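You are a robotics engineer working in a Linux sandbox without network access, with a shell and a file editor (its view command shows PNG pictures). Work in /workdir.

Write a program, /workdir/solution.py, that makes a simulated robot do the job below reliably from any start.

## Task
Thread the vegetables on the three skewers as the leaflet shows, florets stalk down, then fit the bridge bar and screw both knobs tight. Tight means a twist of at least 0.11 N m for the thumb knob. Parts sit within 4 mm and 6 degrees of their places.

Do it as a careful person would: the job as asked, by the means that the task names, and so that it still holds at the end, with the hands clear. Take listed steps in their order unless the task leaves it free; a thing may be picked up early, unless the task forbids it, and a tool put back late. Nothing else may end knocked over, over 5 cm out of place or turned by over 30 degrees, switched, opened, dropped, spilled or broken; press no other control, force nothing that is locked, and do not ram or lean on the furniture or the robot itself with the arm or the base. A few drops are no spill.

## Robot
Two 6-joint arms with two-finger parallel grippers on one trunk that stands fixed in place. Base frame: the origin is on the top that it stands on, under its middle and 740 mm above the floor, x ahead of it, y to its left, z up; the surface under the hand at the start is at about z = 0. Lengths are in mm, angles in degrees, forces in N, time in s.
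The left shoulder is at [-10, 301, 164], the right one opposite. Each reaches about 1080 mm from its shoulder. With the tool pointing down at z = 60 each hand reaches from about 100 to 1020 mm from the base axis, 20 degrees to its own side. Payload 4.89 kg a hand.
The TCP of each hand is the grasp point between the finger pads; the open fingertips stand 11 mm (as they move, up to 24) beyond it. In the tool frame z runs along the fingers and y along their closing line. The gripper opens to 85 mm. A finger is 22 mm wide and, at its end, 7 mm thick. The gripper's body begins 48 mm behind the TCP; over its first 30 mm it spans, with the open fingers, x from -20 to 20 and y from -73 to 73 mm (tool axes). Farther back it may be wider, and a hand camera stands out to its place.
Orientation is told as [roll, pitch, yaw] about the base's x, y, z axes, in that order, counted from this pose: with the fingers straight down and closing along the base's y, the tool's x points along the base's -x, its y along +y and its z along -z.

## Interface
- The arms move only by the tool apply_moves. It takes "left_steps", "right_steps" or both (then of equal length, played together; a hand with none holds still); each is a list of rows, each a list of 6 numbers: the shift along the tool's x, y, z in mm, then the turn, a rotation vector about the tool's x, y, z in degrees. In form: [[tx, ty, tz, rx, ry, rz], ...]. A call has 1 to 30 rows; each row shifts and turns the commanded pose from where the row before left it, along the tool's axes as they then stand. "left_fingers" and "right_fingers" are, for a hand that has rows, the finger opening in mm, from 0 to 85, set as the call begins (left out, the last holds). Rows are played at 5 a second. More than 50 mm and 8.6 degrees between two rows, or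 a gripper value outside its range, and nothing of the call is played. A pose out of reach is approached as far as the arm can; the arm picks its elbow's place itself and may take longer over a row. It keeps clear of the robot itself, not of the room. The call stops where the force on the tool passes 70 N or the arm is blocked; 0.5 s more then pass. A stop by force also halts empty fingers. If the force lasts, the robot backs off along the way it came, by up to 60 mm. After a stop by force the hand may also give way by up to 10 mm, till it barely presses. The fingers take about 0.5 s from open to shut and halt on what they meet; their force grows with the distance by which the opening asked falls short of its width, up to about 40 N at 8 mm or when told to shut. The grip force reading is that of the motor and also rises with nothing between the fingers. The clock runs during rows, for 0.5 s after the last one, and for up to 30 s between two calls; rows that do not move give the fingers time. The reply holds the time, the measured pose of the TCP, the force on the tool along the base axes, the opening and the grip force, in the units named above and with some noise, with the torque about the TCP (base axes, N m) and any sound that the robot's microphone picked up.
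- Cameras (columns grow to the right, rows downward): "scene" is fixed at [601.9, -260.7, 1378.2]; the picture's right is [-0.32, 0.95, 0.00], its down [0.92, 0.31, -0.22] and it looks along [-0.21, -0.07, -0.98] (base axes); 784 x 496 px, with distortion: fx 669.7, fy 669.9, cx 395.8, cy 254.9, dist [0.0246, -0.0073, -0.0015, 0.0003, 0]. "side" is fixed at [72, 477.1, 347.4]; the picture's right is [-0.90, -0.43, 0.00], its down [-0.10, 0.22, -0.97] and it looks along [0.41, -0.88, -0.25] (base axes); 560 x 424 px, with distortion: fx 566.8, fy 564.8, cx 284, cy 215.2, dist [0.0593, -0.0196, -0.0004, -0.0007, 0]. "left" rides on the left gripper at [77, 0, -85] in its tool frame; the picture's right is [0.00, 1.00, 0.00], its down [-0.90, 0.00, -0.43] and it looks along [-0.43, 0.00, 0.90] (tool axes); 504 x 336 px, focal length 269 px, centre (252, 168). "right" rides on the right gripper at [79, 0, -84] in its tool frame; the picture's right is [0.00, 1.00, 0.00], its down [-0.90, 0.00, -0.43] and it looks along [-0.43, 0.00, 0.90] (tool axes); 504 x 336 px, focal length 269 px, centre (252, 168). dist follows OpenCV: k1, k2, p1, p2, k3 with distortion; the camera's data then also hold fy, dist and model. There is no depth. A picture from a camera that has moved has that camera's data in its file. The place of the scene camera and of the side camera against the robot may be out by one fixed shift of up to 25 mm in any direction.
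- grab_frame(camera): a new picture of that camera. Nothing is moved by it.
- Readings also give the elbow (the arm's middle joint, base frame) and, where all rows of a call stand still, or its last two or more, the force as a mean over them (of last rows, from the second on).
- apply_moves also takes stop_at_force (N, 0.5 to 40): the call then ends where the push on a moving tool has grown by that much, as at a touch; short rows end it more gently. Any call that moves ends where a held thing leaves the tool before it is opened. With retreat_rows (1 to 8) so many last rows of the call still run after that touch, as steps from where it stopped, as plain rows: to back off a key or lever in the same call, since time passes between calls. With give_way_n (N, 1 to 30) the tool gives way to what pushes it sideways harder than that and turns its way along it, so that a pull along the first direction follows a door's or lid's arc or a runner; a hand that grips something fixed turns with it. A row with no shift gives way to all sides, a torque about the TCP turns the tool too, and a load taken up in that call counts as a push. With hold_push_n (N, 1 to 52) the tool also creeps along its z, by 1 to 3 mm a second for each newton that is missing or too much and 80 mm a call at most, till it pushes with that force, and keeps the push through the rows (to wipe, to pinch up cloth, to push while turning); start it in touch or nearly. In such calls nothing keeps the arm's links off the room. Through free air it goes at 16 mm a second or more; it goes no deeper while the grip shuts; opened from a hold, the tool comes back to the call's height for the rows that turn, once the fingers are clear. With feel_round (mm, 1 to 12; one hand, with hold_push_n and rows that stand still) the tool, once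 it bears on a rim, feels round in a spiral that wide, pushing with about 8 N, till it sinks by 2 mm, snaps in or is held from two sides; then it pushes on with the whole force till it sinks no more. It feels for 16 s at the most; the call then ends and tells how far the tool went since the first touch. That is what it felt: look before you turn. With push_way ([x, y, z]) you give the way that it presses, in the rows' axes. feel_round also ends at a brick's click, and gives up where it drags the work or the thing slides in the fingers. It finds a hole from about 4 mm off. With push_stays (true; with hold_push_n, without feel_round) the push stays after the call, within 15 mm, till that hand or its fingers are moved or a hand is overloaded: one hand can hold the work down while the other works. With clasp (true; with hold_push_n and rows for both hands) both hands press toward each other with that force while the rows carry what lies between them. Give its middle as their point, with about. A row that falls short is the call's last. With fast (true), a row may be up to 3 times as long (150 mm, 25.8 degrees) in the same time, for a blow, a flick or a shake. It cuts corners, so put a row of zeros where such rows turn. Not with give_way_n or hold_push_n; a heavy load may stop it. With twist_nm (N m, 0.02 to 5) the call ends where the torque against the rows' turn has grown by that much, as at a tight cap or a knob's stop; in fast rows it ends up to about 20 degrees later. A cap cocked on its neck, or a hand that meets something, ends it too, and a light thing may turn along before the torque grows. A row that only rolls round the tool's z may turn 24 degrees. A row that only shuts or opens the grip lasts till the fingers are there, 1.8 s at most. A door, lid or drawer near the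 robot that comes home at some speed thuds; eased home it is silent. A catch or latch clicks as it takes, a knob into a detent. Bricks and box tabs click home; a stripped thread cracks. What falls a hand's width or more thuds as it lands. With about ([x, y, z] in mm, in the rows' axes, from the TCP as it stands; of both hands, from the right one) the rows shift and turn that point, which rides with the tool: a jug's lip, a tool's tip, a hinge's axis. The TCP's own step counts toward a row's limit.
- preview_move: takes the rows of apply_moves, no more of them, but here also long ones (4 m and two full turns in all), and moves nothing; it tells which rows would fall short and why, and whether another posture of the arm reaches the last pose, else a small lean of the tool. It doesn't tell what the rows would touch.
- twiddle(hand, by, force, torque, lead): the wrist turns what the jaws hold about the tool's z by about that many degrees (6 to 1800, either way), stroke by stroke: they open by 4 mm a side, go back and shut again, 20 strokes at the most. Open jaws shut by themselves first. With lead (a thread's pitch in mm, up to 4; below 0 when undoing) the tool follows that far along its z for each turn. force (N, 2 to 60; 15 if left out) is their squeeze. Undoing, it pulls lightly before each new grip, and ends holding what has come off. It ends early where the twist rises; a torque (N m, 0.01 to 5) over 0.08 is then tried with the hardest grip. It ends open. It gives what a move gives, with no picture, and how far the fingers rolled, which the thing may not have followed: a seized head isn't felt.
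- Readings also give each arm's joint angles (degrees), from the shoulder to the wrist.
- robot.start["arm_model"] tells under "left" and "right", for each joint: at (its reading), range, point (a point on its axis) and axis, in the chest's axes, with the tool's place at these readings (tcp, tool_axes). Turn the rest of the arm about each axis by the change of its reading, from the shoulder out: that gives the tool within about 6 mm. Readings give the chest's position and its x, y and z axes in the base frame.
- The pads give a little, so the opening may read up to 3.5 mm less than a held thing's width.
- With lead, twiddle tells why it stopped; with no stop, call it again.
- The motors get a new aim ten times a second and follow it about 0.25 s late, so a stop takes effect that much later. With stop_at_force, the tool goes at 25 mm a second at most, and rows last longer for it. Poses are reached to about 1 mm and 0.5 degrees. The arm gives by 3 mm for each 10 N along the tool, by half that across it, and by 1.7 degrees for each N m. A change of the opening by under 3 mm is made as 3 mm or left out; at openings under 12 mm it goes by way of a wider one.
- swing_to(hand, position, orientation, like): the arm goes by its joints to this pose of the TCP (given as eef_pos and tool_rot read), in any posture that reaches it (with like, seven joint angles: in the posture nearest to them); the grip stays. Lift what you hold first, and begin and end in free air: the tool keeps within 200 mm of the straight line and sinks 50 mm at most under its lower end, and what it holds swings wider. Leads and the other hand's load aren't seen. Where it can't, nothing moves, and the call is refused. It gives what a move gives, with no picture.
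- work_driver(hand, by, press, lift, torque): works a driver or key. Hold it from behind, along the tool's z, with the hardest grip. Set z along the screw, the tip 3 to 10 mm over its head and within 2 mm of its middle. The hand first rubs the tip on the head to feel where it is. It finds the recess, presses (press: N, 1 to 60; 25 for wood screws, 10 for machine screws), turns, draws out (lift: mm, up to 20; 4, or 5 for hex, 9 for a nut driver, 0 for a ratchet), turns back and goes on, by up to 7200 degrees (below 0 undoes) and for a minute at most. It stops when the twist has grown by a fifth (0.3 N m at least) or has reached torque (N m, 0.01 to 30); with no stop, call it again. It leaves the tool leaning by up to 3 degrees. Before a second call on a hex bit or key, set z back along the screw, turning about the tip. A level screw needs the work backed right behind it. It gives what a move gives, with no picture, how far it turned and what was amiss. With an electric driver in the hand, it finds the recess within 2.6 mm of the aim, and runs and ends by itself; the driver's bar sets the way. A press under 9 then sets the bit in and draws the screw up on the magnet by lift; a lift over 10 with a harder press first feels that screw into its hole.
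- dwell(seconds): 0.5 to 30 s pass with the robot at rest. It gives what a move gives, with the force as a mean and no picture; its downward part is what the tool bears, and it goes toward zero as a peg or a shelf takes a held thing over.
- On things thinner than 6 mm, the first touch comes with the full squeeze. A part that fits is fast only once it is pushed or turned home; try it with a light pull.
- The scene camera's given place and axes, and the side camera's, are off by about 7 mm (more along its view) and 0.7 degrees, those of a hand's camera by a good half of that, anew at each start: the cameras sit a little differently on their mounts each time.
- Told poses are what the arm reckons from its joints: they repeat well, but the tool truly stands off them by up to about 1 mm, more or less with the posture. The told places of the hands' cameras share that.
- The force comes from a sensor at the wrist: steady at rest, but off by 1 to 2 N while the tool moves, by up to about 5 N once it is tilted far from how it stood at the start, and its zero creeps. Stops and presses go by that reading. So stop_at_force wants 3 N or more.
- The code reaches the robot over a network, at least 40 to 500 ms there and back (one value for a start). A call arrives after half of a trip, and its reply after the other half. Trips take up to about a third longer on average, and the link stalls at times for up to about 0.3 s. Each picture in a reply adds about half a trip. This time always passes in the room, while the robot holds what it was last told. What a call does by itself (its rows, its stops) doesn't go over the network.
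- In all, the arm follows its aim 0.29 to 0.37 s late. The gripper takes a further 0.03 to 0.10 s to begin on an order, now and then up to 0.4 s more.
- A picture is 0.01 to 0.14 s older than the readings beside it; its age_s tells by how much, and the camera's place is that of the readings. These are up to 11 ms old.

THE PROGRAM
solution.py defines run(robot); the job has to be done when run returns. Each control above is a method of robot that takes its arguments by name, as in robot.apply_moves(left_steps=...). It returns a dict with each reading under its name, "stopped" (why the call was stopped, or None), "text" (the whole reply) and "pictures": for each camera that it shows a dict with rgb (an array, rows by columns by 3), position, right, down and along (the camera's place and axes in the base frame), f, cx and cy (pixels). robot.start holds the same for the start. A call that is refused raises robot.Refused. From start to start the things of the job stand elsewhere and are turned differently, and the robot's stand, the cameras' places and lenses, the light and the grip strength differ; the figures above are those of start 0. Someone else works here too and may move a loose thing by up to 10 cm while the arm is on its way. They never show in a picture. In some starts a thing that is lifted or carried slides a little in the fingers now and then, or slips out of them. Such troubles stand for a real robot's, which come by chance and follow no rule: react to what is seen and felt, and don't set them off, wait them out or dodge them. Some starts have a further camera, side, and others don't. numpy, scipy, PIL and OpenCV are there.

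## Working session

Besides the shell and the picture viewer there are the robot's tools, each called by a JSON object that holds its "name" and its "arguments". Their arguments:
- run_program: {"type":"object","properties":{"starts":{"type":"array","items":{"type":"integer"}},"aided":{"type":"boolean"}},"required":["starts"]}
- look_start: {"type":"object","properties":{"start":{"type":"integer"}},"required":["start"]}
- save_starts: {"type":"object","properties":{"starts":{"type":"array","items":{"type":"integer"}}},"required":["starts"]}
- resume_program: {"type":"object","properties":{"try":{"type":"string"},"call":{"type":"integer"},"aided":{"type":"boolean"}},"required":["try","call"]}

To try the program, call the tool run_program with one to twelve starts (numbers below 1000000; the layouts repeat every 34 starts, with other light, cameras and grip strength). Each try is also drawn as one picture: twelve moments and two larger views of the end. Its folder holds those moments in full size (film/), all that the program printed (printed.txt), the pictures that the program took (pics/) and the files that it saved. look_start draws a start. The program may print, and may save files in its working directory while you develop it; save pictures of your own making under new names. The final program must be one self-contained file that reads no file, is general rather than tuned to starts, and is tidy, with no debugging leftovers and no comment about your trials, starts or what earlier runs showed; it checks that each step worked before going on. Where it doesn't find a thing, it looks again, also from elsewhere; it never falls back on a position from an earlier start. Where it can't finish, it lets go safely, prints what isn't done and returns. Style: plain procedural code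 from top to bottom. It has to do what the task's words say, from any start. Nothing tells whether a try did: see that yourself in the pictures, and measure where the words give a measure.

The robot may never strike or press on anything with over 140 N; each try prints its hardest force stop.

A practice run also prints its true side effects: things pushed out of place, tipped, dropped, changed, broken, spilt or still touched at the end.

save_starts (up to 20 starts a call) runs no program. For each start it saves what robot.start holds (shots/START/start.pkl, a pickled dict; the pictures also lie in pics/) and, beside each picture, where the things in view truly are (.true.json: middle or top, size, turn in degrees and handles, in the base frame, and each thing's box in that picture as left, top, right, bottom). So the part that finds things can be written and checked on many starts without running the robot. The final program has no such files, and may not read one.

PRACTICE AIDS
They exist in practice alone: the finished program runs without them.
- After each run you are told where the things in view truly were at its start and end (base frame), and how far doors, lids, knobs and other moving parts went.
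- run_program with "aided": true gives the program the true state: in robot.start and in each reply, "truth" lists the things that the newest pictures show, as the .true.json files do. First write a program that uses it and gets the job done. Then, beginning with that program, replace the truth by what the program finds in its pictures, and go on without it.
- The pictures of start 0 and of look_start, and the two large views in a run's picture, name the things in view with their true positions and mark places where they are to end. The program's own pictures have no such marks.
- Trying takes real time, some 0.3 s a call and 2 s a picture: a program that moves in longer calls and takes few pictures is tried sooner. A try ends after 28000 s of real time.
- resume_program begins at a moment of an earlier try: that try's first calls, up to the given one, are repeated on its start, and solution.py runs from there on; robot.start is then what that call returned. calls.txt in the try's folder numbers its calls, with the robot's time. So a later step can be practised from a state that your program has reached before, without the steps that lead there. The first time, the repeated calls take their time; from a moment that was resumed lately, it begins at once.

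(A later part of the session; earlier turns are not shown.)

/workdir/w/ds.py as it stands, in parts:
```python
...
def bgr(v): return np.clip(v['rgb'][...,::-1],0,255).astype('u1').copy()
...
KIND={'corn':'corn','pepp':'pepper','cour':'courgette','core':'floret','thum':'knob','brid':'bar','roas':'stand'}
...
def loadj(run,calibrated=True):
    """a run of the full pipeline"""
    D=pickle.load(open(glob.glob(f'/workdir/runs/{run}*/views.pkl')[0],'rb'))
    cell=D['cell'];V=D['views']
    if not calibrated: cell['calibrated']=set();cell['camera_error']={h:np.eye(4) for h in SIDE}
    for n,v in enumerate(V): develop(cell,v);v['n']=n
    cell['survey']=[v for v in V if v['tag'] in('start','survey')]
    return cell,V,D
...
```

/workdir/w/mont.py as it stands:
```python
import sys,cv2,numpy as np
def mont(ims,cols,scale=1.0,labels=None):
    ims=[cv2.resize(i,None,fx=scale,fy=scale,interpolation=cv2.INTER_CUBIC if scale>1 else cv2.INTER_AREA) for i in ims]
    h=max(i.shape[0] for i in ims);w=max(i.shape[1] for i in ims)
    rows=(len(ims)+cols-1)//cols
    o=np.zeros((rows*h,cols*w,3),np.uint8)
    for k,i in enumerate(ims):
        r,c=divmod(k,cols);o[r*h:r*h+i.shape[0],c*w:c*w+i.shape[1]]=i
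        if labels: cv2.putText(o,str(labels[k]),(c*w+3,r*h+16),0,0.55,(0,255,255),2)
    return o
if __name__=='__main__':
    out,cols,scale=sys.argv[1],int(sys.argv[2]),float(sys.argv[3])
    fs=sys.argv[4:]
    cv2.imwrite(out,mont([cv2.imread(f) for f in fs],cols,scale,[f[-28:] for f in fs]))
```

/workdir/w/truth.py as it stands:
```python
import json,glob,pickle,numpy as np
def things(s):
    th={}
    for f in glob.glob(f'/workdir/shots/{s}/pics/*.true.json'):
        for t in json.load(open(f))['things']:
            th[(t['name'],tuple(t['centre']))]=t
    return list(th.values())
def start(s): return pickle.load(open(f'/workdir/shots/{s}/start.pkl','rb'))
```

{"name": "run_program", "arguments": {"starts": [30,13], "aided": true}}

```text
start 30: the program ran to its end; ended at 1399 s after 941 calls; force stops 0; side effects: rig battery tipped; rig battery was pushed out of place; picture: runs/016_start30/film.png
truly, at the start (base frame, mm): roasting stand middle [372.0, -226.0, 62.0], turned -89.0 degrees; corn cob round middle [164.0, -179.0, 11.0], turned -101.0 degrees; pepper square middle [550.0, -582.0, 6.0], turned 126.0 degrees; courgette round middle [375.0, 117.0, 10.0], turned 27.0 degrees; cored floret middle [371.0, -365.0, 17.0], turned -65.0 degrees; courgette round middle [236.0, 106.0, 10.0], turned -146.0 degrees; cored floret middle [479.0, -347.0, 16.0], turned -131.0 degrees; corn cob round middle [231.0, -188.0, 11.0], turned 2.0 degrees; pepper square middle [198.0, -273.0, 6.0], turned -166.0 degrees; pepper square middle [603.0, -509.0, 6.0], turned 89.0 degrees; courgette round middle [493.0, -162.0, 10.0], turned -72.0 degrees; cored floret middle [142.0, -500.0, 16.0], turned 112.0 degrees; corn cob round middle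 [136.0, -64.0, 11.0], turned -77.0 degrees; bridge bar middle [466.0, -218.0, 5.0], turned -84.0 degrees; thumb knob middle [259.0, -300.0, 9.0], turned -132.0 degrees; thumb knob middle [261.0, -237.0, 9.0], turned 84.0 degrees
truly, at the end (base frame, mm): roasting stand middle [373.0, -227.0, 62.0], turned -89.0 degrees; corn cob round middle [374.0, -227.0, 79.0], turned 169.0 degrees; pepper square middle [373.0, -162.0, 44.0], turned 1.0 degrees; courgette round middle [374.0, -294.0, 38.0], turned 117.0 degrees; cored floret middle [373.0, -294.0, 64.0], turned -162.0 degrees; courgette round middle [372.0, -162.0, 60.0], turned -58.0 degrees; cored floret middle [373.0, -228.0, 52.0], turned -36.0 degrees; corn cob round middle [373.0, -161.0, 27.0], turned -93.0 degrees; pepper square middle [375.0, -293.0, 22.0], turned 89.0 degrees; pepper square middle [564.0, -509.0, 6.0], turned 89.0 degrees; courgette round middle [373.0, -227.0, 26.0], turned -171.0 degrees; cored floret middle [142.0, -500.0, 16.0], turned 112.0 degrees; corn cob round middle [136.0, -64.0, 11.0], turned -77.0 degrees; bridge bar middle [466.0, -218.0, 5.0], turned -84.0 degrees; thumb knob middle [259.0, -300.0, 9.0], turned -132.0 degrees; thumb knob middle [261.0, -237.0, 9.0], turned 84.0 degrees
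true tilt 0 yaw -89.0 v162
1205 1125   look_round [([143.0, -499.0], 0.86, 5), ([284.0, -66.0], 0.36, 0)]
1215 1133   examine NOT THERE [284. -66.  16.]
1222 1137    measure_stand [ 374.3 -227.2   -0. ] tilt 0.0 yaw -89.3 err [ 1.3 -0.2  0. ] true tilt 0 yaw -89.0 v166
1222 1137   look_round [([143.0, -499.0], 0.86, 5), ([344.0, -186.0], 0.35, 0)]
1232 1145   examine NOT THERE [ 344. -186.   16.]
1240 1149    measure_stand [ 372.9 -227.4    0. ] tilt 0.0 yaw -89.0 err [-0.1 -0.4  0. ] true tilt 0 yaw -89.0 v170
1240 1149   look_round [([143.0, -499.0], 0.86, 5), ([344.0, -186.0], 0.35, 1)]
1257 1160   examine NOT THERE [ 344. -186.   16.]
1264 1164    measure_stand [ 372.6 -227.6    0. ] tilt 0.0 yaw -89.3 err [-0.4 -0.6  0. ] true tilt 0 yaw -89.0 v174
1264 1164   look_round [([143.0, -499.0], 0.86, 5), ([344.0, -186.0], 0.35, 2)]
1274 1172   examine NOT THERE [ 344. -186.   16.]
1282 1176    measure_stand [ 372.4 -227.6    0. ] tilt 0.0 yaw -89.3 err [-0.6 -0.6  0. ] true tilt 0 yaw -89.0 v178
1282 1176   look_round [([143.0, -499.0], 0.86, 5), ([344.0, -186.0], 0.35, 3)]
1290 1182    measure_part floret [ 143.6 -499.8   16. ] tilt 0.0 yaw -15.6 score 0.75 v[179, 180] err [ 1.6  0.2 -0. ] true tilt 0 yaw 112.0
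1290 1185   take right FAILED [ 143.6 -499.8   16. ] tilt 0.0 yaw -15.6 w 85.3 0.0N F [-0.6, -1.1, 0.9]
1299 1189    measure_stand FAILED v182
1299 1189   look_round [([144.0, -500.0], 0.86, 6), ([344.0, -186.0], 0.35, 3)]
1346 1217   survey True wall -639.0 leaflets [[537.0, -450.0, -30.0], [579.0, 267.0, 522.0]] parts {'corn': 1, 'courgette': 1, 'pepper': 2, 'floret': 2, 'knob': 11, 'bar': 14}
1360 1225   examine NOT THERE [ 344. -186.   16.]
1368 1230    measure_stand [ 372.8 -227.2    0. ] tilt 0.0 yaw -89.0 err [-0.2 -0.2  0. ] true tilt 0 yaw -89.0 v196
1368 1230   look_round [([144.0, -500.0], 0.86, 6), ([344.0, -186.0], 0.35, 4)]
1382 1239    measure_part floret [ 142.6 -500.8   16. ] tilt 0.0 yaw -107.4 score 0.67 v[197, 198] err [ 0.6 -0.8  0. ] true tilt 0 yaw 112.0
1382 1241    drag left to [ 142.6 -500.8   16. ]
1382 1241   take left FAILED [ 142.6 -500.8   16. ] tilt 0.0 yaw -107.4 w 85.3 0.0N F [-2.2, 1.5, -0.6]
1392 1246    measure_stand FAILED v200
1392 1246   look_round [([143.0, -501.0], 0.86, 7), ([344.0, -186.0], 0.35, 4)]
1392 1246  fit_part FAILED
Not done: floret in layer 4 of the left skewer, pepper in layer 4 of the middle skewer, corn in layer 4 of the right skewer, bridge bar, left knob, right knob
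real 1249 s cpu 124 s

start 13: the program ran to its end; ended at 2477 s after 1212 calls; force stops 0; side effects: none; picture: runs/016_start13/film.png
truly, at the start (base frame, mm): roasting stand middle [368.0, -540.0, 62.0], turned -90.0 degrees; corn cob round middle [184.0, -210.0, 17.0], turned 146.0 degrees; pepper square middle [147.0, -608.0, 6.0], turned 156.0 degrees; courgette round middle [223.0, -358.0, 18.0], turned -135.0 degrees; cored floret middle [389.0, -762.0, 24.0], turned -84.0 degrees; courgette round middle [218.0, -290.0, 18.0], turned -122.0 degrees; cored floret middle [100.0, -779.0, 16.0], turned -80.0 degrees; corn cob round middle [527.0, -260.0, 11.0], turned 2.0 degrees; pepper square middle [269.0, -567.0, 6.0], turned 19.0 degrees; pepper square middle [222.0, -662.0, 6.0], turned 12.0 degrees; courgette round middle [469.0, -413.0, 10.0], turned -66.0 degrees; cored floret middle [489.0, -810.0, 24.0], turned 147.0 degrees; corn cob round middle [327.0, -379.0, 16.0], turned -176.0 degrees; bridge bar middle [468.0, -565.0, 5.0], turned -87.0 degrees; thumb knob middle [231.0, -488.0, 9.0], turned -54.0 degrees; thumb knob middle [210.0, -789.0, 9.0], turned 179.0 degrees
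truly, at the end (base frame, mm): roasting stand middle [368.0, -538.0, 62.0], turned -90.0 degrees; corn cob round middle [368.0, -603.0, 91.0], turned 56.0 degrees; pepper square middle [370.0, -539.0, 96.0], turned 179.0 degrees; courgette round middle [369.0, -604.0, 38.0], turned 153.0 degrees; cored floret middle [368.0, -537.0, 52.0], turned 169.0 degrees; courgette round middle [369.0, -472.0, 60.0], turned 59.0 degrees; cored floret middle [369.0, -472.0, 86.0], turned 15.0 degrees; corn cob round middle [369.0, -538.0, 79.0], turned 90.0 degrees; pepper square middle [369.0, -603.0, 22.0], turned 92.0 degrees; pepper square middle [367.0, -471.0, 44.0], turned 0.0 degrees; courgette round middle [369.0, -538.0, 26.0], turned 29.0 degrees; cored floret middle [369.0, -604.0, 64.0], turned -34.0 degrees; corn cob round middle [369.0, -472.0, 27.0], turned -79.0 degrees; bridge bar middle [368.0, -538.0, 107.0], turned -89.0 degrees; thumb knob middle [204.0, -619.0, 9.0], turned -69.0 degrees; thumb knob middle [368.0, -472.0, 120.0], turned -33.0 degrees
0.9, 4), ([371.0, -570.0], 0.42, 1), ([353.0, -438.0], 0.28, 1), ([383.0, -495.0], 0.68, 1), ([353.0, -639.0], 0.37, 1), ([398.0, -435.0], 0.29, 1), ([-25.0, -405.0], 0.32, 1), ([320.0, 225.0], 0.43, 0), ([362.0, 222.0], 0.42, 0), ([392.0, 180.0], 0.41, 0), ([380.0, 33.0], 0.51, 1), ([473.0, -69.0], 0.56, 0), ([470.0, -24.0], 0.52, 0)]
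2411 3094    measure_part knob [472.  -68.3   7.6] tilt 81.6 yaw -2.4 score 0.43 v[256, 257] err [ 105.   404.7 -112.4] true tilt 0 yaw -30.0
2411 3094   examine NOT THERE [473.  -69.    8.5]
2421 3100    measure_stand FAILED v259
2421 3100   look_round [([281.0, -93.0], 0.59, 1), ([362.0, 66.0], 0.56, 1), ([467.0, 363.0], 0.48, 0), ([359.0, 438.0], 0.47, 0), ([494.0, 402.0], 0.43, 0), ([401.0, -636.0], 0.36, 1), ([356.0, -516.0], 0.33, 1), ([205.0, -617.0], 0.9, 4), ([371.0, -570.0], 0.42, 1), ([353.0, -438.0], 0.28, 1), ([383.0, -495.0], 0.68, 1), ([353.0, -639.0], 0.37, 1), ([398.0, -435.0], 0.29, 1), ([-25.0, -405.0], 0.32, 1), ([320.0, 225.0], 0.43, 0), ([362.0, 222.0], 0.42, 0), ([392.0, 180.0], 0.41, 0), ([380.0, 33.0], 0.51, 1), ([368.0, 129.0], 0.74, 0), ([440.0, -18.0], 0.49, 0), ([335.0, 99.0], 0.44, 0), ([440.0, -66.0], 0.43, 0)]
2433 3108    measure_part knob [443.9 -65.2   3.3] tilt 86.2 yaw 87.3 score 0.48 v[260, 261] err [  76.9  407.8 -116.7] true tilt 0 yaw -30.0
2433 3108   examine NOT THERE [440.  -66.    8.5]
2443 3114    measure_stand FAILED v263
2443 3114   look_round [([281.0, -93.0], 0.59, 1), ([362.0, 66.0], 0.56, 1), ([467.0, 363.0], 0.48, 0), ([359.0, 438.0], 0.47, 0), ([494.0, 402.0], 0.43, 0), ([401.0, -636.0], 0.36, 1), ([356.0, -516.0], 0.33, 1), ([205.0, -617.0], 0.9, 4), ([371.0, -570.0], 0.42, 1), ([353.0, -438.0], 0.28, 1), ([383.0, -495.0], 0.68, 1), ([353.0, -639.0], 0.37, 1), ([398.0, -435.0], 0.29, 1), ([-25.0, -405.0], 0.32, 1), ([320.0, 225.0], 0.43, 0), ([362.0, 222.0], 0.42, 0), ([380.0, 33.0], 0.51, 1), ([368.0, 129.0], 0.74, 0), ([335.0, 99.0], 0.44, 0), ([440.0, -66.0], 0.43, 1), ([350.0, 174.0], 0.39, 0), ([302.0, 138.0], 0.34, 0)]
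2443 3114  fit_part FAILED
2448 3118   measure_stand [ 370.  -536.9   -0. ] tilt 0.0 yaw -89.5 err [2.  2.1 0. ] true tilt 0 yaw -89.0 v264
2454 3158    twiddle 720 [368.5, -470.6, 139.6] [0.1, 0.2, -92.6] 39.2 [0.19, 0.05, 0.03] the twist at the wrist rose to the torque asked for [('head pan, tilt', [-60.0, 53.1]), ('fingers rolled', 0.0), ('strokes', 2)]
2466 3158   turn_knob True
2470 3160  try_knob True
Not done: right knob
real 3163 s cpu 144 s
```

```bash
cd /workdir; grep -v '^$' runs/016_start30/printed.txt | grep -v "measure_stand \[" | cut -c1-190 | head -120
```

```text
  65   42   learn_camera left True [ 2.7 -1.3 -6.9] [0.05, 0.02, 0.22]
  65   43  survey True wall -639.0 leaflets [[534.0, -456.0, -30.0], [579.0, 264.0, 522.0]] parts {'corn': 3, 'courgette': 3, 'pepper': 4, 'floret': 6, 'knob': 8, 'bar': 8}
  65   43  === corn on 0
  76   52    measure_part corn [ 231.3 -188.3   11. ] tilt 0.0 yaw 3.4 score 0.82 v[18, 19] err [ 0.3 -0.3  0. ] true tilt 0 yaw 2.0
  88   63   take left ok [-0.   0.  13.5] askew 0.3 w 42.9 11.9N F [0.4, 0.5, -0.8]
  92   68    slide_seen 0.4 of 82 v22 err [0.1 0.5 0.2] true tilt 1 yaw -90.0
 101   76    slide_seen 0.3 of 82 v23 err [-0.3  0.6  0.1] true tilt 1 yaw -91.0
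 105   81   enter True spin 0 aim [-0.1 -0.1] (0.5,0.2)9.0
 109   84    seen_on_skewer True v24 err [-0.4  0.8  0. ] true tilt 0 yaw -93.0
 109   84  === courgette on 1
 118   92    measure_part courgette [ 493.6 -162.6   10. ] tilt 0.0 yaw 5.2 score 0.75 v[25, 26] err [ 0.6 -0.6  0. ] true tilt 0 yaw -72.0
 137  108   take left ok [-0.1  0.  15.4] askew -0.4 w 37.1 11.1N F [-0.3, 0.0, -0.4]
 141  113    slide_seen 0.6 of 80 v29 err [ 0.6  0.1 -0.2] true tilt 1 yaw -165.0
 150  124    slide_seen 0.4 of 80 v30 err [ 0.3 -0.1  0.3] true tilt 0 yaw -164.0
 155  131   enter True spin 0 aim [-0.2 -0.2] (0.2,-0.4)8.0
 159  135    seen_on_skewer True v31 err [ 0.5 -0.3  0. ] true tilt 0 yaw -171.0
 159  135  === pepper on 2
 169  143    measure_part pepper [ 198.2 -273.1    6. ] tilt 0.0 yaw 14.4 score 0.88 v[32, 33] err [ 0.2 -0.1  0. ] true tilt 0 yaw -166.0
 187  161   take left ok [ 0.7 -0.  20. ] askew -0.0 w 34.5 14.6N F [0.5, 0.4, -0.5]
 191  165    slide_seen 0.8 of 30 v36 err [ 0.2 -0.3 -0.3] true tilt 0 yaw 90.0
 201  177    slide_seen 1.2 of 30 v37 err [0.5 0.1 0.2] true tilt 0 yaw 90.0
 202  179     down to [ 373.9 -292.7  117.4] w 34.5 14.6N F [0.3, 0.4, -0.6] stopped in row 3 (left hand): the force on the tool changed 
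 202  179   enter True spin 0 aim [-0.1 -0.2] (0.0,-0.4)8.8
 203  180   EXTRA ['fit_part'] [('heard', 'thud')]
 205  182    seen_on_skewer True v38 err [ 0.3 -0.8  0. ] true tilt 0 yaw 89.0
 205  182  === pepper on 0
 231  202   learn_camera right True [-4.   1.6 -0.6] [0.05, -0.19, -0.44]
 244  212    measure_part pepper [ 602.9 -508.4    6. ] tilt 0.0 yaw 88.6 score 0.87 v[45, 46] err [-0.1  0.6 -0. ] true tilt 0 yaw 89.0
 256  224     STOP ['drag'] [ 589.5 -504.8   30.6] w 0.0 25.1N F [1.8, 3.0, 1.0] stopped in row 14 (right hand): the force on the tool changed by as much as was asked; the commanded pose now
 261  230    drag right to [ 557.9 -508.4    6. ]
 261  230   take right FAILED [ 557.9 -508.4    6. ] tilt 0.0 yaw 88.6 w 0.0 24.8N F [2.1, 2.7, -0.7]
 275  240    measure_stand FAILED v48
 275  240   look_round [([558.0, -508.0], 0.98, 1), ([542.0, -579.0], 0.94, 0), ([359.0, 183.0], 0.88, 0)]
 289  252    measure_part pepper [ 550.8 -581.8    6. ] tilt 0.0 yaw -143.9 score 0.78 v[49, 50] err [0.8 0.2 0. ] true tilt 0 yaw 126.0
 310  271   take right ok [-3.3  0.  23.4] askew -29.9 w 34.5 14.1N F [0.2, 1.9, -0.6]
 315  277    slide_seen 0.6 of 42 v53 err [-0.7  0.3  0.9] true tilt 30 yaw 1.0
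 327  291    slide_seen 0.8 of 42 v54 err [-0.3 -0.1  1.7] true tilt 1 yaw 1.0
 332  298   enter True spin 180 aim [0.  0.1] (-0.2,-0.1)9.6
 337  302    seen_on_skewer True v55 err [-1.4 -0.5  0. ] true tilt 0 yaw 1.0
 337  302  === floret on 1
 347  311    measure_part floret [ 480.1 -347.1   16. ] tilt 0.0 yaw 1.6 score 0.80 v[56, 57] err [ 1.1 -0.1 -0. ] true tilt 0 yaw -131.0
 359  322   take right ok [-0.1  0.  14.8] askew 0.2 w 38.3 10.2N F [-0.5, 0.0, 0.1]
 363  327    slide_seen 0.7 of 51 v60 err [0.3 1.8 0.2] true tilt 0 yaw -42.0
 372  336    slide_seen 0.5 of 51 v61 err [0.6 2.1 0.4] true tilt 1 yaw -41.0
 376  343   enter True spin 180 aim [0.2 0.1] (-0.5,0.1)8.8
 381  347    seen_on_skewer True v62 err [-0.7  0.7  0. ] true tilt 0 yaw -36.0
 381  347  === courgette on 2
 391  356    measure_part courgette [375.2 116.8  10. ] tilt 0.0 yaw 4.8 score 0.88 v[63, 64] err [ 0.2 -0.2 -0. ] true tilt 0 yaw 27.0
 406  369   take right ok [ 0.3 -0.  15. ] askew -0.3 w 36.8 10.0N F [-0.1, -0.3, 0.1]
 410  375    slide_seen 2.2 of 85 v67 err [-0.7  0.8  2.7] true tilt 3 yaw 114.0
 427  398   enter False spin 180 aim [0.2 0.1] (-0.1,-0.2)-0.4 (-0.3,-1.3)0.6 (-1.7,0.2)-1.6
 430  402    slide_seen 2.3 of 85 v68 err [-0.1  1.   1.1] true tilt 3 yaw 115.0
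 469  454    slide_seen 2.6 of 85 v69 err [-0.2  1.2  0.9] true tilt 2 yaw 115.0
 473  459   enter True spin 180 aim [ 0.5 -0.4] (-0.3,-0.2)1.1 (-0.7,-1.0)2.0 (-1.0,-0.3)1.0 (-1.3,0.5)0.4 (0.3,1.7)-0.2 (1.0,-0.3)1.8 (0.8,-1.8)8.5
 477  463    seen_on_skewer True v70 err [0.1 1.6 0. ] true tilt 0 yaw 117.0
 477  463  === courgette on 0
 488  472    measure_part courgette [277.7 274.5   9.2] tilt 89.5 yaw 90.5 score 0.86 v[71, 72] err [ 41.7 168.5  -0.8] true tilt 0 yaw -146.0
 507  487   take right ok [-4.8 -0.  18.7] askew 47.7 w 36.0 17.7N F [-0.6, -2.5, 1.0]
 510  491    slide_seen 0.3 of 35 v75 err [-32.1  66.8 126.7] true tilt 0 yaw -171.0
 521  503   enter False spin 180 aim [ 0.5 -0.4] (1.1,-0.0)-1.1
 526  508    slide_seen 0.3 of 35 v76 err [-33.5  65.8 129.5] true tilt 0 yaw -171.0
 569  561   enter False spin 180 aim [ 0.5 -0.4] (-0.2,-1.0)-0.3 (-0.1,-2.1)-0.4 (-1.2,-1.0)-0.2 (-1.3,0.8)-0.1 (0.8,0.9)-0.4 (1.9,0.4)-0.3 (1.5,-1.2)-0.2
 574  566    slide_seen 0.3 of 35 v77 err [-33.   65.7 129.5] true tilt 0 yaw -171.0
 681  687   enter False spin 180 aim [ 0.5 -0.4] (0.0,-0.3)-0.2 (0.6,-2.1)-0.4 (-0.9,-0.8)-0.2 (-1.3,0.4)-0.2 (0.7,1.4)-0.3 (2.5,-0.1)0.0 (1.3,-1.2)-0.1 (0.1,-3.5)-0.3 (-1.2,-2.8)-0.1 (-2.8,
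 692  697    STOP ['put_down'] [ 232.7 -342.3   24. ] w 36.0 17.8N F [-0.8, -0.3, 0.9] stopped in row 17 (right hand): the force on the tool changed by as much as was asked; the commanded po
 695  699   put_down [ 232.5 -342.4   94. ]
 703  705   look_round [([227.0, -354.0], 0.82, 0)]
 712  712    measure_part courgette [ 227.2 -356.6    9.8] tilt 84.6 yaw 150.3 score 0.53 v[80, 81] err [-146.8  -63.6  -28.2] true tilt 0 yaw 117.0
 712  712   examine NOT THERE [ 227. -354.   10.]
 723  719   look_round [([227.0, -354.0], 0.82, 1)]
 778  755   survey True wall -639.0 leaflets [[537.0, -450.0, -30.0], [579.0, 267.0, 522.0]] parts {'corn': 2, 'courgette': 2, 'pepper': 2, 'floret': 2, 'knob': 13, 'bar': 12}
 789  764    measure_part courgette [236.6 106.4  10. ] tilt 0.0 yaw 4.3 score 0.85 v[96, 97] err [0.6 0.4 0. ] true tilt 0 yaw -146.0
 805  776   take left ok [-0.2  0.  15.5] askew 0.3 w 37.1 11.6N F [0.2, 0.4, -0.6]
 808  780    slide_seen 0.5 of 81 v100 err [ 1.   0.9 -0.8] true tilt 0 yaw -60.0
 844  827    slide_seen 0.5 of 81 v101 err [ 0.5  1.7 -0.4] true tilt 2 yaw -59.0
 848  839   enter True spin 180 aim [-0.3 -0.7] (0.2,-0.0)1.9 (-1.1,-0.2)2.3 (-1.0,0.4)1.8 (1.2,1.0)0.7 (1.0,-0.4)2.0 (0.5,-1.7)7.9
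 853  844    seen_on_skewer True v102 err [1.3 1.3 0. ] true tilt 0 yaw -58.0
 853  844  === corn on 1
 863  853    measure_part corn [ 164.6 -179.7   11. ] tilt 0.0 yaw -0.4 score 0.85 v[103, 104] err [ 0.6 -0.7  0. ] true tilt 0 yaw -101.0
 876  863   take left ok [ 0.   0.  14.1] askew -0.2 w 42.0 10.1N F [-0.9, 0.0, -0.7]
 880  866    slide_seen 0.5 of 81 v107 err [ 0.4 -0.2 -0.3] true tilt 1 yaw 169.0
 888  874    slide_seen 0.3 of 81 v108 err [ 0.2 -0.6 -0.4] true tilt 0 yaw 169.0
 892  881   enter True spin 0 aim [-0.4 -0.7] (0.5,-0.7)8.7
 896  884    seen_on_skewer True v109 err [0.4 0.3 0. ] true tilt 0 yaw 169.0
 896  884  === floret on 2
 905  893    measure_part floret [ 372.  -365.    17.1] tilt 52.8 yaw -175.9 score 0.75 v[110, 111] err [1.  0.  0.1] true tilt 56 yaw -65.0
 921  907   take left ok [ 1.8  0.  14.1] askew 53.1 w 38.9 11.3N F [-0.5, 0.1, 0.0]
 925  910    slide_seen 1.1 of 32 v114 err [-0.5 -0.1 -0.1] true tilt 57 yaw -149.0
 948  938    slide_seen 0.8 of 32 v115 err [-0.5  0.2 -0. ] true tilt 3 yaw -161.0
 953  950   enter True spin 195 aim [-0.  -0.4] (0.8,0.5)2.1 (-0.0,-0.9)2.6 (-0.3,-0.8)9.7
 958  956    seen_on_skewer True v116 err [ 1.1 -0.3  0. ] true tilt 0 yaw -162.0
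 958  956  === floret on 0
 975  967    measure_part floret [ 143.7 -499.6   16. ] tilt 0.0 yaw -1.5 score 0.74 v[117, 118] err [ 1.7  0.4 -0. ] true tilt 0 yaw 112.0
 975  971   take right FAILED [ 143.7 -499.6   16. ] tilt 0.0 yaw -1.5 w 85.3 0.0N F [-0.7, -1.1, 1.3]
 984  975    measure_stand FAILED v120
 984  975   look_round [([144.0, -500.0], 0.86, 1)]
 991  982    measure_part floret [ 143.7 -499.    16. ] tilt 0.0 yaw -2.4 score 0.74 v[121, 122] err [1.7 1.  0. ] true tilt 0 yaw 112.0
 991  985   take right FAILED [ 143.7 -499.    16. ] tilt 0.0 yaw -2.4 w 85.3 0.0N F [0.6, -1.8, 1.3]
1001  990   look_round [([144.0, -499.0], 0.86, 2)]
1020 1002    measure_part floret [ 142.6 -500.7   16. ] tilt 0.0 yaw -47.0 score 0.69 v[125, 126] err [ 0.6 -0.7  0. ] true tilt 0 yaw 112.0
1020 1005   take left FAILED [ 142.6 -500.7   16. ] tilt 0.0 yaw -47.0 w 85.3 0.1N F [-2.2, 1.9, -0.2]
1030 1010    measure_stand FAILED v128
1030 1010   look_round [([143.0, -501.0], 0.86, 3)]
1042 1018    measure_part floret [ 142.5 -500.6   16. ] tilt 0.0 yaw -163.0 score 0.67 v[129, 130] err [ 0.5 -0.6  0. ] true tilt 0 yaw 112.0
1042 1021   take left FAILED [ 142.5 -500.6   16. ] tilt 0.0 yaw -163.0 w 85.3 0.1N F [-2.1, 1.6, 0.0]
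1053 1026    measure_stand FAILED v132
1053 1026   look_round [([143.0, -501.0], 0.86, 4)]
1108 1060   survey True wall -639.0 leaflets [[537.0, -450.0, -30.0], [579.0, 267.0, 522.0]] parts {'corn': 1, 'courgette': 1, 'pepper': 2, 'floret': 1, 'knob': 11, 'bar': 10}
1122 1069    measure_part floret [ 143.4 -499.3   16. ] tilt 0.0 yaw 8.9 score 0.75 v[145, 146] err [1.4 0.7 0. ] true tilt 0 yaw 112.0
1122 1072    drag right to [ 143.4 -499.3   16. ]
1122 1072   take right FAILED [ 143.4 -499.3   16. ] tilt 0.0 yaw 8.9 w 85.3 0.1N F [-0.5, -0.7, 1.1]
1131 1076    measure_stand FAILED v148
1131 1077   look_round [([143.0, -499.0], 0.86, 5)]
1185 1109   survey True wall -639.0 leaflets [[537.0, -450.0, -30.0], [579.0, 267.0, 522.0]] parts {'corn': 1, 'courgette': 1, 'pepper': 2, 'floret': 2, 'knob': 15, 'bar': 13}
1198 1118   examine NOT THERE [281.  33.  16.]
1205 1125   look_round [([143.0, -499.0], 0.86, 5), ([284.0, -66.0], 0.36, 0)]
1215 1133   examine NOT THERE [284. -66.  16.]
1222 1137   look_round [([143.0, -499.0], 0.86, 5), ([344.0, -186.0], 0.35, 0)]
1232 1145   examine NOT THERE [ 344. -186.   16.]
1240 1149   look_round [([143.0, -499.0], 0.86, 5), ([344.0, -186.0], 0.35, 1)]
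```

```bash
cd /workdir && grep -v '^$' runs/016_start13/printed.txt | grep -v "measure_stand \[\|look_round\|measure_stand FAILED" | cut -c1-170 | grep -v "slide_seen [01]\.\|seen_on_skewer True" | head -112
```

```text
  92   56   learn_camera right True [4.2 0.5 4.3] [0.2, -0.57, -0.36]
  92   57  survey True wall -936.0 leaflets [[531.0, -750.0, -324.0], [582.0, -33.0, 522.0]] parts {'corn': 4, 'courgette': 4, 'pepper': 4, 'floret': 4, 'knob': 8, 'bar':
  92   57  === corn on 0
 107   68   examine NOT THERE [ 326. -378.   11.]
 129   85    measure_part corn [ 358.7 -404.6   11. ] tilt 0.0 yaw 0.1 score 0.76 v[24, 25] err [ 0.7  2.4 -0. ] true tilt 0 yaw 168.0
 150  101   take right ok [-0.   0.  13.9] askew 0.2 w 41.2 12.8N F [0.4, 0.2, -0.6]
 206  161   enter False spin 195 aim [0. 0.] (0.8,0.2)1.7 (1.0,-0.8)2.7 (-0.6,-1.1)1.9 (-1.1,0.3)0.8 (-0.7,1.8)0.7 (0.6,1.5)0.8 (1.3,-0.2)2.3
 235  194   enter True spin 195 aim [ 0.5 -0. ] (0.1,-0.1)1.6 (0.8,-1.4)8.0
 240  198  === courgette on 1
 251  206    measure_part courgette [ 470.  -411.5   10. ] tilt 0.0 yaw 2.9 score 0.74 v[32, 33] err [ 1.   1.5 -0. ] true tilt 0 yaw -66.0
 267  219   take right ok [-0.1 -0.  15.1] askew -0.0 w 38.0 11.6N F [0.0, 0.3, -0.6]
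 289  245   enter True spin 195 aim [ 0.7 -0. ] (0.4,-0.8)7.5
 295  249  === pepper on 2
 307  259    measure_part pepper [ 270.2 -565.6    6. ] tilt 0.0 yaw 17.3 score 0.81 v[39, 40] err [ 1.2  1.4 -0. ] true tilt 0 yaw 19.0
 326  276   take right ok [ 0.4  0.  19.7] askew -0.0 w 34.8 9.3N F [-0.5, 0.2, -1.1]
 347  301   enter True spin 180 aim [0.7 0.1] (-0.4,-0.9)6.9
 352  306  === pepper on 0
 365  316    measure_part pepper [ 223.1 -659.5    6. ] tilt 0.0 yaw 99.9 score 0.79 v[46, 47] err [ 1.1  2.5 -0. ] true tilt 0 yaw 12.0
 390  338   take right ok [ 0.8 -0.  19.8] askew 0.1 w 34.5 12.2N F [-1.2, 0.0, -1.1]
 443  400   enter True spin 180 aim [ 0.4 -0.5] (0.7,0.1)1.8 (0.7,-1.4)1.6 (-1.6,-1.2)0.3 (-1.0,0.5)0.7 (0.5,0.8)1.4 (1.9,0.1)8.4
 448  405  === floret on 1
 461  416    measure_part floret [ 389.6 -760.2   24. ] tilt 0.0 yaw 14.9 score 0.67 v[53, 54] err [ 0.6  1.8 -0. ] true tilt 0 yaw -84.0
 478  428   take right ok [-0.5  0.  15.4] askew -0.0 w 38.5 12.7N F [-0.7, 0.4, -1.3]
 529  492   enter True spin 0 aim [-0.2 -0.8] (0.6,-0.4)3.6 (-1.0,-1.4)2.8 (-1.2,-0.3)2.7 (-0.5,1.0)2.6 (2.2,0.6)7.4
 534  497  === courgette on 2
 544  504    measure_part courgette [ 225.  -355.7   18. ] tilt 0.0 yaw -11.4 score 0.77 v[60, 61] err [ 2.   2.3 -0. ] true tilt 0 yaw -135.0
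 565  521   take right ok [-2.6 -0.  17.9] askew -19.6 w 38.5 11.8N F [-0.8, -1.0, -2.2]
 588  547   enter True spin 0 aim [-0.4 -0.7] (0.8,0.4)9.4
 593  552  === courgette on 0
 604  561    measure_part courgette [ 219.6 -287.4   18. ] tilt 0.0 yaw -5.6 score 0.74 v[67, 68] err [ 1.6  2.6 -0. ] true tilt 0 yaw -122.0
 623  576   take right ok [ 1.1 -0.  18.8] askew 9.8 w 38.0 10.6N F [-0.3, -1.2, -1.5]
 675  641     down to [ 369.8 -473.6  121.6] w 36.8 7.5N F [-0.6, 0.3, -0.5] stopped in row 4 (right hand): the force on the tool changed
 675  643    slide_seen 5.9 of 83 v72 err [-0.3 -0.9 -1.7] true tilt 19 yaw -37.0
 677  646   enter False spin 180 aim [-0.4 -0.7] (1.3,1.3)0.5 (1.4,-1.1)3.0 (-0.6,-0.2)1.6 (0.1,1.5)1.0 (1.1,2.0)1.5 (1.6,0.7)9.0
 691  659    STOP ['put_down'] [ 256.9 -417.3   32.3] w 36.8 7.3N F [-0.4, -0.1, -1.4] stopped in row 16 (right hand): the force on the tool changed by as much as was ask
 695  662   put_down [ 256.7 -417.6  102.8]
 718  676    measure_part courgette [ 256.8 -415.6   10. ] tilt 0.0 yaw -10.3 score 0.70 v[75, 76] err [ 0.8  2.4 -0. ] true tilt 0 yaw 143.0
 740  691   take right ok [-1.7  0.  16.6] askew -10.0 w 36.8 11.6N F [-0.1, 0.0, -2.3]
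 762  726   enter True spin 0 aim [-0.5 -0.9] (0.9,-1.3)9.0
 767  731  === corn on 1
 780  740    measure_part corn [ 528.7 -258.    11. ] tilt 0.0 yaw 3.5 score 0.75 v[82, 83] err [ 1.7  2.  -0. ] true tilt 0 yaw 2.0
 797  751   take right ok [-0.  -0.  14.5] askew 0.1 w 42.5 11.6N F [0.0, -0.7, -1.8]
 818  781   enter True spin 180 aim [-0.4 -0.9] (1.0,-0.5)8.3
 823  786  === floret on 2
 836  796    measure_part floret [ 490.  -808.9   24. ] tilt 0.0 yaw 84.3 score 0.65 v[89, 90] err [ 1.   1.1 -0. ] true tilt 0 yaw 147.0
 853  808   take right ok [ 0.3  0.  15.3] askew -0.0 w 38.5 10.9N F [-0.7, 0.5, -1.8]
 906  874    slide_seen 3.1 of 46 v94 err [ 0.2  1.6 -1.6] true tilt 15 yaw -30.0
 911  887   enter True spin 0 aim [-0.7 -1.2] (-1.1,-1.0)0.5 (-0.9,-0.8)0.5 (0.5,0.2)0.8 (1.5,-0.4)0.8 (1.2,-1.8)2.1 (0.8,-2.0)8.4
 916  893  === floret on 0
 930  903    measure_part floret [ 101.2 -777.9   16. ] tilt 0.0 yaw 176.6 score 0.65 v[96, 97] err [ 1.2  1.1 -0. ] true tilt 0 yaw -80.0
 946  914   take right ok [ 0.5 -0.  15.1] askew 0.4 w 38.8 11.6N F [-1.0, 0.4, -2.2]
 980  951   enter True spin 0 aim [-0.5 -0.9] (0.9,0.8)1.9 (1.7,-0.0)2.4 (0.3,0.0)8.0
 985  956  === pepper on 1
 996  964    measure_part pepper [ 147.4 -606.8    6. ] tilt 0.0 yaw 66.2 score 0.86 v[103, 104] err [ 0.4  1.2 -0. ] true tilt 0 yaw 156.0
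1022  982   take right ok [-4.   0.  22.8] askew -29.7 w 34.5 16.1N F [-0.2, 1.0, -1.3]
1044 1014   enter True spin 180 aim [-0.5 -1.2] (2.1,0.7)8.7
1048 1022  === corn on 2
1059 1030    measure_part corn [ 186.2 -207.5   15.5] tilt 15.8 yaw 0.9 score 0.79 v[110, 111] err [ 1.2  2.5 -1.5] true tilt 19 yaw 146.0
1079 1044   take right ok [ 1.5 -0.  13.4] askew -2.1 w 42.8 12.6N F [0.0, -1.0, -2.6]
1099 1080   enter True spin 0 aim [-0.5 -1.1] (-0.3,-0.9)4.5
1104 1086  === bar on 1
1115 1093    measure_part bar [ 469.2 -564.     5. ] tilt 0.0 yaw -87.5 score 0.87 v[117, 118] err [ 1.2  1.  -0. ] true tilt 0 yaw -87.0
1134 1105   take right ok [ 0.4 -0.  22. ] askew 0.0 w 22.0 33.9N F [-0.7, -0.3, -3.1]
1183 1171   enter True spin 0 aim [-0.7 -1.5] (0.5,-1.0)2.1 (-0.9,-1.1)0.3 (-0.6,-0.3)1.4 (1.5,0.7)0.5 (2.3,-0.7)1.2 (1.0,-2.5)9.1
1188 1176  === knob on 0
1198 1182    measure_part knob [ 232.2 -485.7    8.5] tilt 0.0 yaw 1.0 score 0.93 v[124, 125] err [ 1.2  2.3 -0.5] true tilt 0 yaw -54.0
1217 1194   take right ok [-2.7  0.  21.4] askew -20.4 w 26.5 33.4N F [0.1, -0.1, -1.5]
1224 1199    STOP ['put_down'] [ 255.2 -426.3   29.4] w 26.5 33.5N F [-0.2, 1.3, -0.1] stopped in row 17 (right hand): the force on the tool changed by as much as was ask
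1228 1201   put_down [ 255.  -426.1   99.5]
1252 1215    measure_part knob [ 252.3 -421.8    8.5] tilt 0.0 yaw 17.0 score 0.82 v[130, 131] err [ 0.3  1.2 -0.5] true tilt 0 yaw -66.0
1271 1225   take right ok [-1.  -0.  22.2] askew -9.7 w 26.5 32.9N F [0.0, -1.2, -1.9]
1280 1233    STOP ['put_down'] [ 220.1 -593.5   30.6] w 26.5 33.4N F [0.1, -1.3, -1.5] stopped in row 17 (right hand): the force on the tool changed by as much as was ask
1284 1235   put_down [ 220.2 -593.4  100.5]
1307 1247    measure_part knob [ 217.6 -591.8    8.5] tilt 0.0 yaw 9.8 score 0.84 v[136, 137] err [ 1.6  1.2 -0.5] true tilt 0 yaw -64.0
1307 1250   take right FAILED [ 217.6 -591.8    8.5] tilt 0.0 yaw 9.8 w 85.2 0.1N F [0.0, -0.4, -1.5]
1332 1262    measure_part knob [ 384.6 -560.3   -3.1] tilt 89.2 yaw 108.6 score 0.26 v[140, 141] err [168.6  32.7 -12.1] true tilt 0 yaw -64.0
1332 1262   examine NOT THERE [ 371.  -570.     8.5]
1358 1276   examine NOT THERE [ 383.  -495.     8.5]
1385 1293   examine NOT THERE [ 356.  -516.     8.5]
1409 1309    measure_part knob [ 211.5 -787.4    8.5] tilt 0.0 yaw 4.0 score 0.83 v[152, 153] err [ 1.5  1.6 -0.5] true tilt 0 yaw 179.0
1425 1320   take right ok [-0.5  0.  18.6] askew -0.1 w 26.5 23.8N F [0.8, -0.4, -1.5]
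1481 1458   enter False spin 0 aim [-0.7 -1.5] (0.3,-1.8)0.5 (-0.2,-1.2)0.5 (0.2,-0.2)0.7 (1.9,0.5)1.7 (2.8,-0.4)2.0 (1.6,-2.0)0.5 (0.8,-2.8)0.4
1539 1586   enter False spin 0 aim [-0.7 -1.5] (2.1,-0.8)1.1 (-0.2,-1.1)0.7 (-0.3,-0.1)0.4 (2.0,0.6)1.5 (3.2,-0.1)2.6 (1.9,-2.3)0.5 (0.9,-3.1)0.6
1642 1842   enter True spin 0 aim [-1.4 -1.4] (0.6,-1.5)0.6 (0.0,-1.8)0.5 (0.4,-0.3)0.7 (1.7,0.3)1.9 (2.7,-0.5)2.9 (2.5,-2.0)1.2 (0.6,-1.7)0.8 (-2.2,-2.3)0.8 (-1.6,-0.5)0
1642 2118    twiddle 720 [368.0, -473.2, 142.5] [-0.1, -0.9, -76.4] 38.8 [0.11, 0.17, 0.0] None [('head pan, tilt', [-60.0, 53.1]), ('fingers rolled', 720.0), ('strokes',
1694 2364    twiddle 720 [368.3, -472.6, 141.0] [0.0, -0.5, -76.9] 38.8 [0.2, 0.08, 0.03] None [('head pan, tilt', [-60.0, 53.1]), ('fingers rolled', 720.0), ('strokes', 
1747 2627    twiddle 720 [367.4, -473.2, 139.1] [-0.2, -0.4, -76.8] 38.8 [0.36, 0.03, 0.01] None [('head pan, tilt', [-60.0, 53.1]), ('fingers rolled', 720.0), ('strokes'
1797 2698    twiddle 720 [367.1, -472.8, 139.0] [0.2, -0.4, 175.2] 38.8 [0.13, 0.07, -0.01] the twist at the wrist rose to the torque asked for [('head pan, tilt', [-60.0
1813 2698   turn_knob True
1817 2701  === knob on 2
1835 2712    measure_part knob [ 383.  -634.7   16.5] tilt 61.4 yaw 8.1 score 0.32 v[161, 162] err [167.  -41.7   7.5] true tilt 0 yaw -64.0
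1835 2712   examine NOT THERE [ 353.  -639.     8.5]
1862 2729    measure_part knob [ 409.  -623.2   -3.6] tilt 62.9 yaw -88.7 score 0.30 v[165, 166] err [193.  -30.2 -12.6] true tilt 0 yaw -64.0
1862 2729   examine NOT THERE [ 401.  -636.     8.5]
1887 2745    measure_part knob [ 371.3 -446.     1.7] tilt 84.0 yaw -2.6 score 0.33 v[169, 170] err [   4.3   27.  -118.3] true tilt 0 yaw -30.0
1887 2745   examine NOT THERE [ 353.  -438.     8.5]
1910 2759    measure_part knob [ 388.5 -443.3   13.2] tilt 67.3 yaw -179.9 score 0.31 v[173, 174] err [  21.5   29.7 -106.8] true tilt 0 yaw -30.0
1910 2759   examine NOT THERE [ 398.  -435.     8.5]
1931 2772    measure_part knob [ 216.8 -591.4    8.5] tilt 0.0 yaw 13.2 score 0.93 v[177, 178] err [ 0.8  1.6 -0.5] true tilt 0 yaw -64.0
1931 2776   take right FAILED [ 216.8 -591.4    8.5] tilt 0.0 yaw 13.2 w 84.8 0.1N F [0.0, 0.1, -1.6]
1957 2790    measure_part knob [ 217.1 -591.6    8.5] tilt 0.0 yaw 0.8 score 0.89 v[181, 182] err [ 1.1  1.4 -0.5] true tilt 0 yaw -64.0
1965 2795     STOP ['drag'] [ 218.1 -589.8   43.3] w 0.0 23.9N F [0.0, 0.8, -0.1] stopped in row 13 (right hand): the force on the tool changed by as much as was asked; t
1971 2800    drag right to [ 194.6 -630.6    8.5]
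1971 2800   take right FAILED [ 194.6 -630.6    8.5] tilt 0.0 yaw 0.8 w 0.0 25.0N F [-0.6, -0.1, -1.8]
1990 2814    measure_part knob [280.4 -97.7  13.6] tilt 83.6 yaw -107.4 score 0.46 v[185, 186] err [ -86.6  375.3 -106.4] true tilt 0 yaw -30.0
1990 2814   examine NOT THERE [281.  -93.    8.5]
2014 2830   learn_camera left True [-3.2 -2.2 -1.2] [0.15, -0.11, -0.09]
2022 2835   examine NOT THERE [ 155.  -285.     8.5]
2053 2855    measure_part knob [324.8 123.    5.8] tilt 79.4 yaw 163.1 score 0.31 v[194, 195] err [ -42.2  596.  -114.2] true tilt 0 yaw -30.0
2053 2855   examine NOT THERE [341.  111.    8.5]
2077 2870   examine NOT THERE [ -25.  -405.     8.5]
2103 2887   examine NOT THERE [443.  -18.    8.5]
```

```bash
cd /workdir && cat > w/t1.py <<'E'
from ds import *
cell,V,D=loadj('016_start30')
ims=[bgr(V[n]) for n in (71,72,74,117,118,125)]
cv2.imwrite('w/a.png',np.vstack([np.hstack(ims[k:k+3]) for k in (0,3)]))
print([(t['name'],t['centre'],t['size']) for t in V[71]['all'] if t['name'][:4] not in KIND])
E
python w/t1.py 2>&1 | cut -c1-1250
```

```text
[]
```

View /workdir/w/a.png

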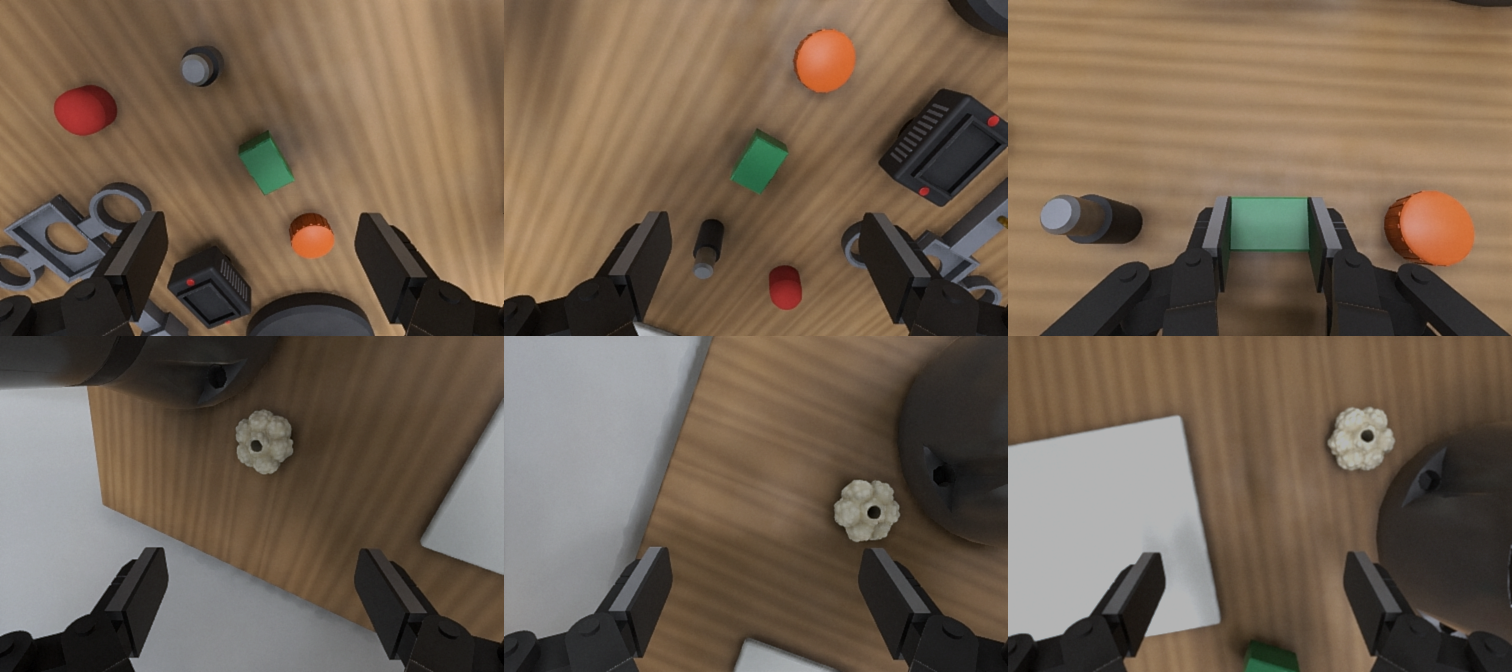

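```bash
cd /workdir && awk '$2>=974 && $2<=993' runs/016_start30/calls.txt | head -30 | tr '\n' ';'; echo; awk '$2>=1306 && $2<=1312' runs/016_start13/calls.txt | tr '\n' ';'; echo; sed -n 1,60p w/t_plan2.py | cut -c1-220
```

```text
619 975.5 s apply_moves;620 975.6 s grab_frame;621 976.8 s preview_move;622 976.9 s preview_move;623 977.0 s preview_move;624 977.3 s preview_move;625 977.4 s preview_move;626 977.5 s preview_move;627 977.8 s preview_move;628 977.9 s preview_move;629 978.0 s preview_move;630 980.4 s apply_moves;631 980.5 s grab_frame;632 980.7 s preview_move;633 984.0 s apply_moves;634 984.1 s grab_frame;635 986.5 s preview_move;636 988.5 s apply_moves;637 988.5 s grab_frame;638 988.8 s preview_move;639 991.9 s apply_moves;640 992.0 s grab_frame;
673 1307.2 s apply_moves;674 1307.7 s grab_frame;675 1309.0 s preview_move;676 1309.5 s preview_move;677 1310.1 s preview_move;678 1310.6 s preview_move;679 1311.1 s preview_move;680 1311.5 s preview_move;681 1312.0 s preview_move;
from ds import *
import time
from truth import things,start
LF={15:(535,-350),16:(519,-400),17:(529,-345),25:(539,-350),28:(542,-353),30:(540,-455),31:(529,-335),33:(533,-330),21:(513,-357),6:(513,-402),20:(518,-774)}
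def mkcell(s):
    st=start(s);T=things(s)
    S=[t for t in T if t['name']=='roasting stand'][0]
    nom=min((-140,-240,-440,-540),key=lambda n:abs(n-S['centre'][1]))
    cell=dict(reading=st,shoulder={'left':np.array([60.,420,164]),'right':np.array([60.,-420,164])},far_wall=740,side_wall=nom-398,leaflets=[(LF.get(s,(532,))[0]-2,LF.get(s,(0,nom-210))[1]-3,LF.get(s,(0,nom-210))[1]+423)
      stand=make_pose(S['centre'][:2]+[0],turn([0,0,S['yaw']%180-180])),parts=[],hand=None,hold=None,chart=dict(wood=np.ones(MAP.shape[:2]),white=np.zeros(MAP.shape[:2])))
    cell['shoulder']={h:np.add(st["arm_model"][h]["point"][0], st["chest position"]) for h in SIDE}
    cell["mount"] = {hand: np.linalg.inv(pose_of(cell, hand)) @ camera_pose(st["pictures"][hand]) for hand in SIDE}
    for t in T:
        k=KIND.get(t['name'][:4])
        if k and k!='stand': cell['parts'].append(dict(kind=k,pose=make_pose(t['centre'],turn([0,0,t['yaw']])@turn([t['tilt'],0,0])),score=1,**{'hands failed':[]}))
    return as_if_parked(as_if_parked(cell,'left'),'right'),T
if __name__=='__main__':
  for s in map(int,sys.argv[1:]):
    cell,T=mkcell(s);t0=time.process_time();out=[]
    for p in cell['parts']:
        k=p['kind'];idx=1 if k=='bar' else 0
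        c={}
        if os.environ.get('HARD') and p['pose'][0,3]<520: continue
        for h in SIDE:
            pl=plan_grasps(cell,h,k,p['pose'],idx);c[h]=round(float(pl[0][0]),1) if pl else None
        if min(v if v is not None else 99 for v in c.values())>2: out.append((k,p['pose'][:2,3].astype(int).tolist(),int(round(tilt(p['pose']))),c['left'],c['right']))
    th={h:[len(plan_threading(cell,h,k,make_pose([0,0,fingertip(WIDTH[k])-GRIP_DEPTH[k]],TOOL_DOWN),i)) for k,i in(('pepper',0),('pepper',2),('bar',1),('knob',0),('knob',2))] for h in SIDE}
    print(s,cell['stand'][:2,3].astype(int),'%.1fs'%(time.process_time()-t0),out,flush=True)
```

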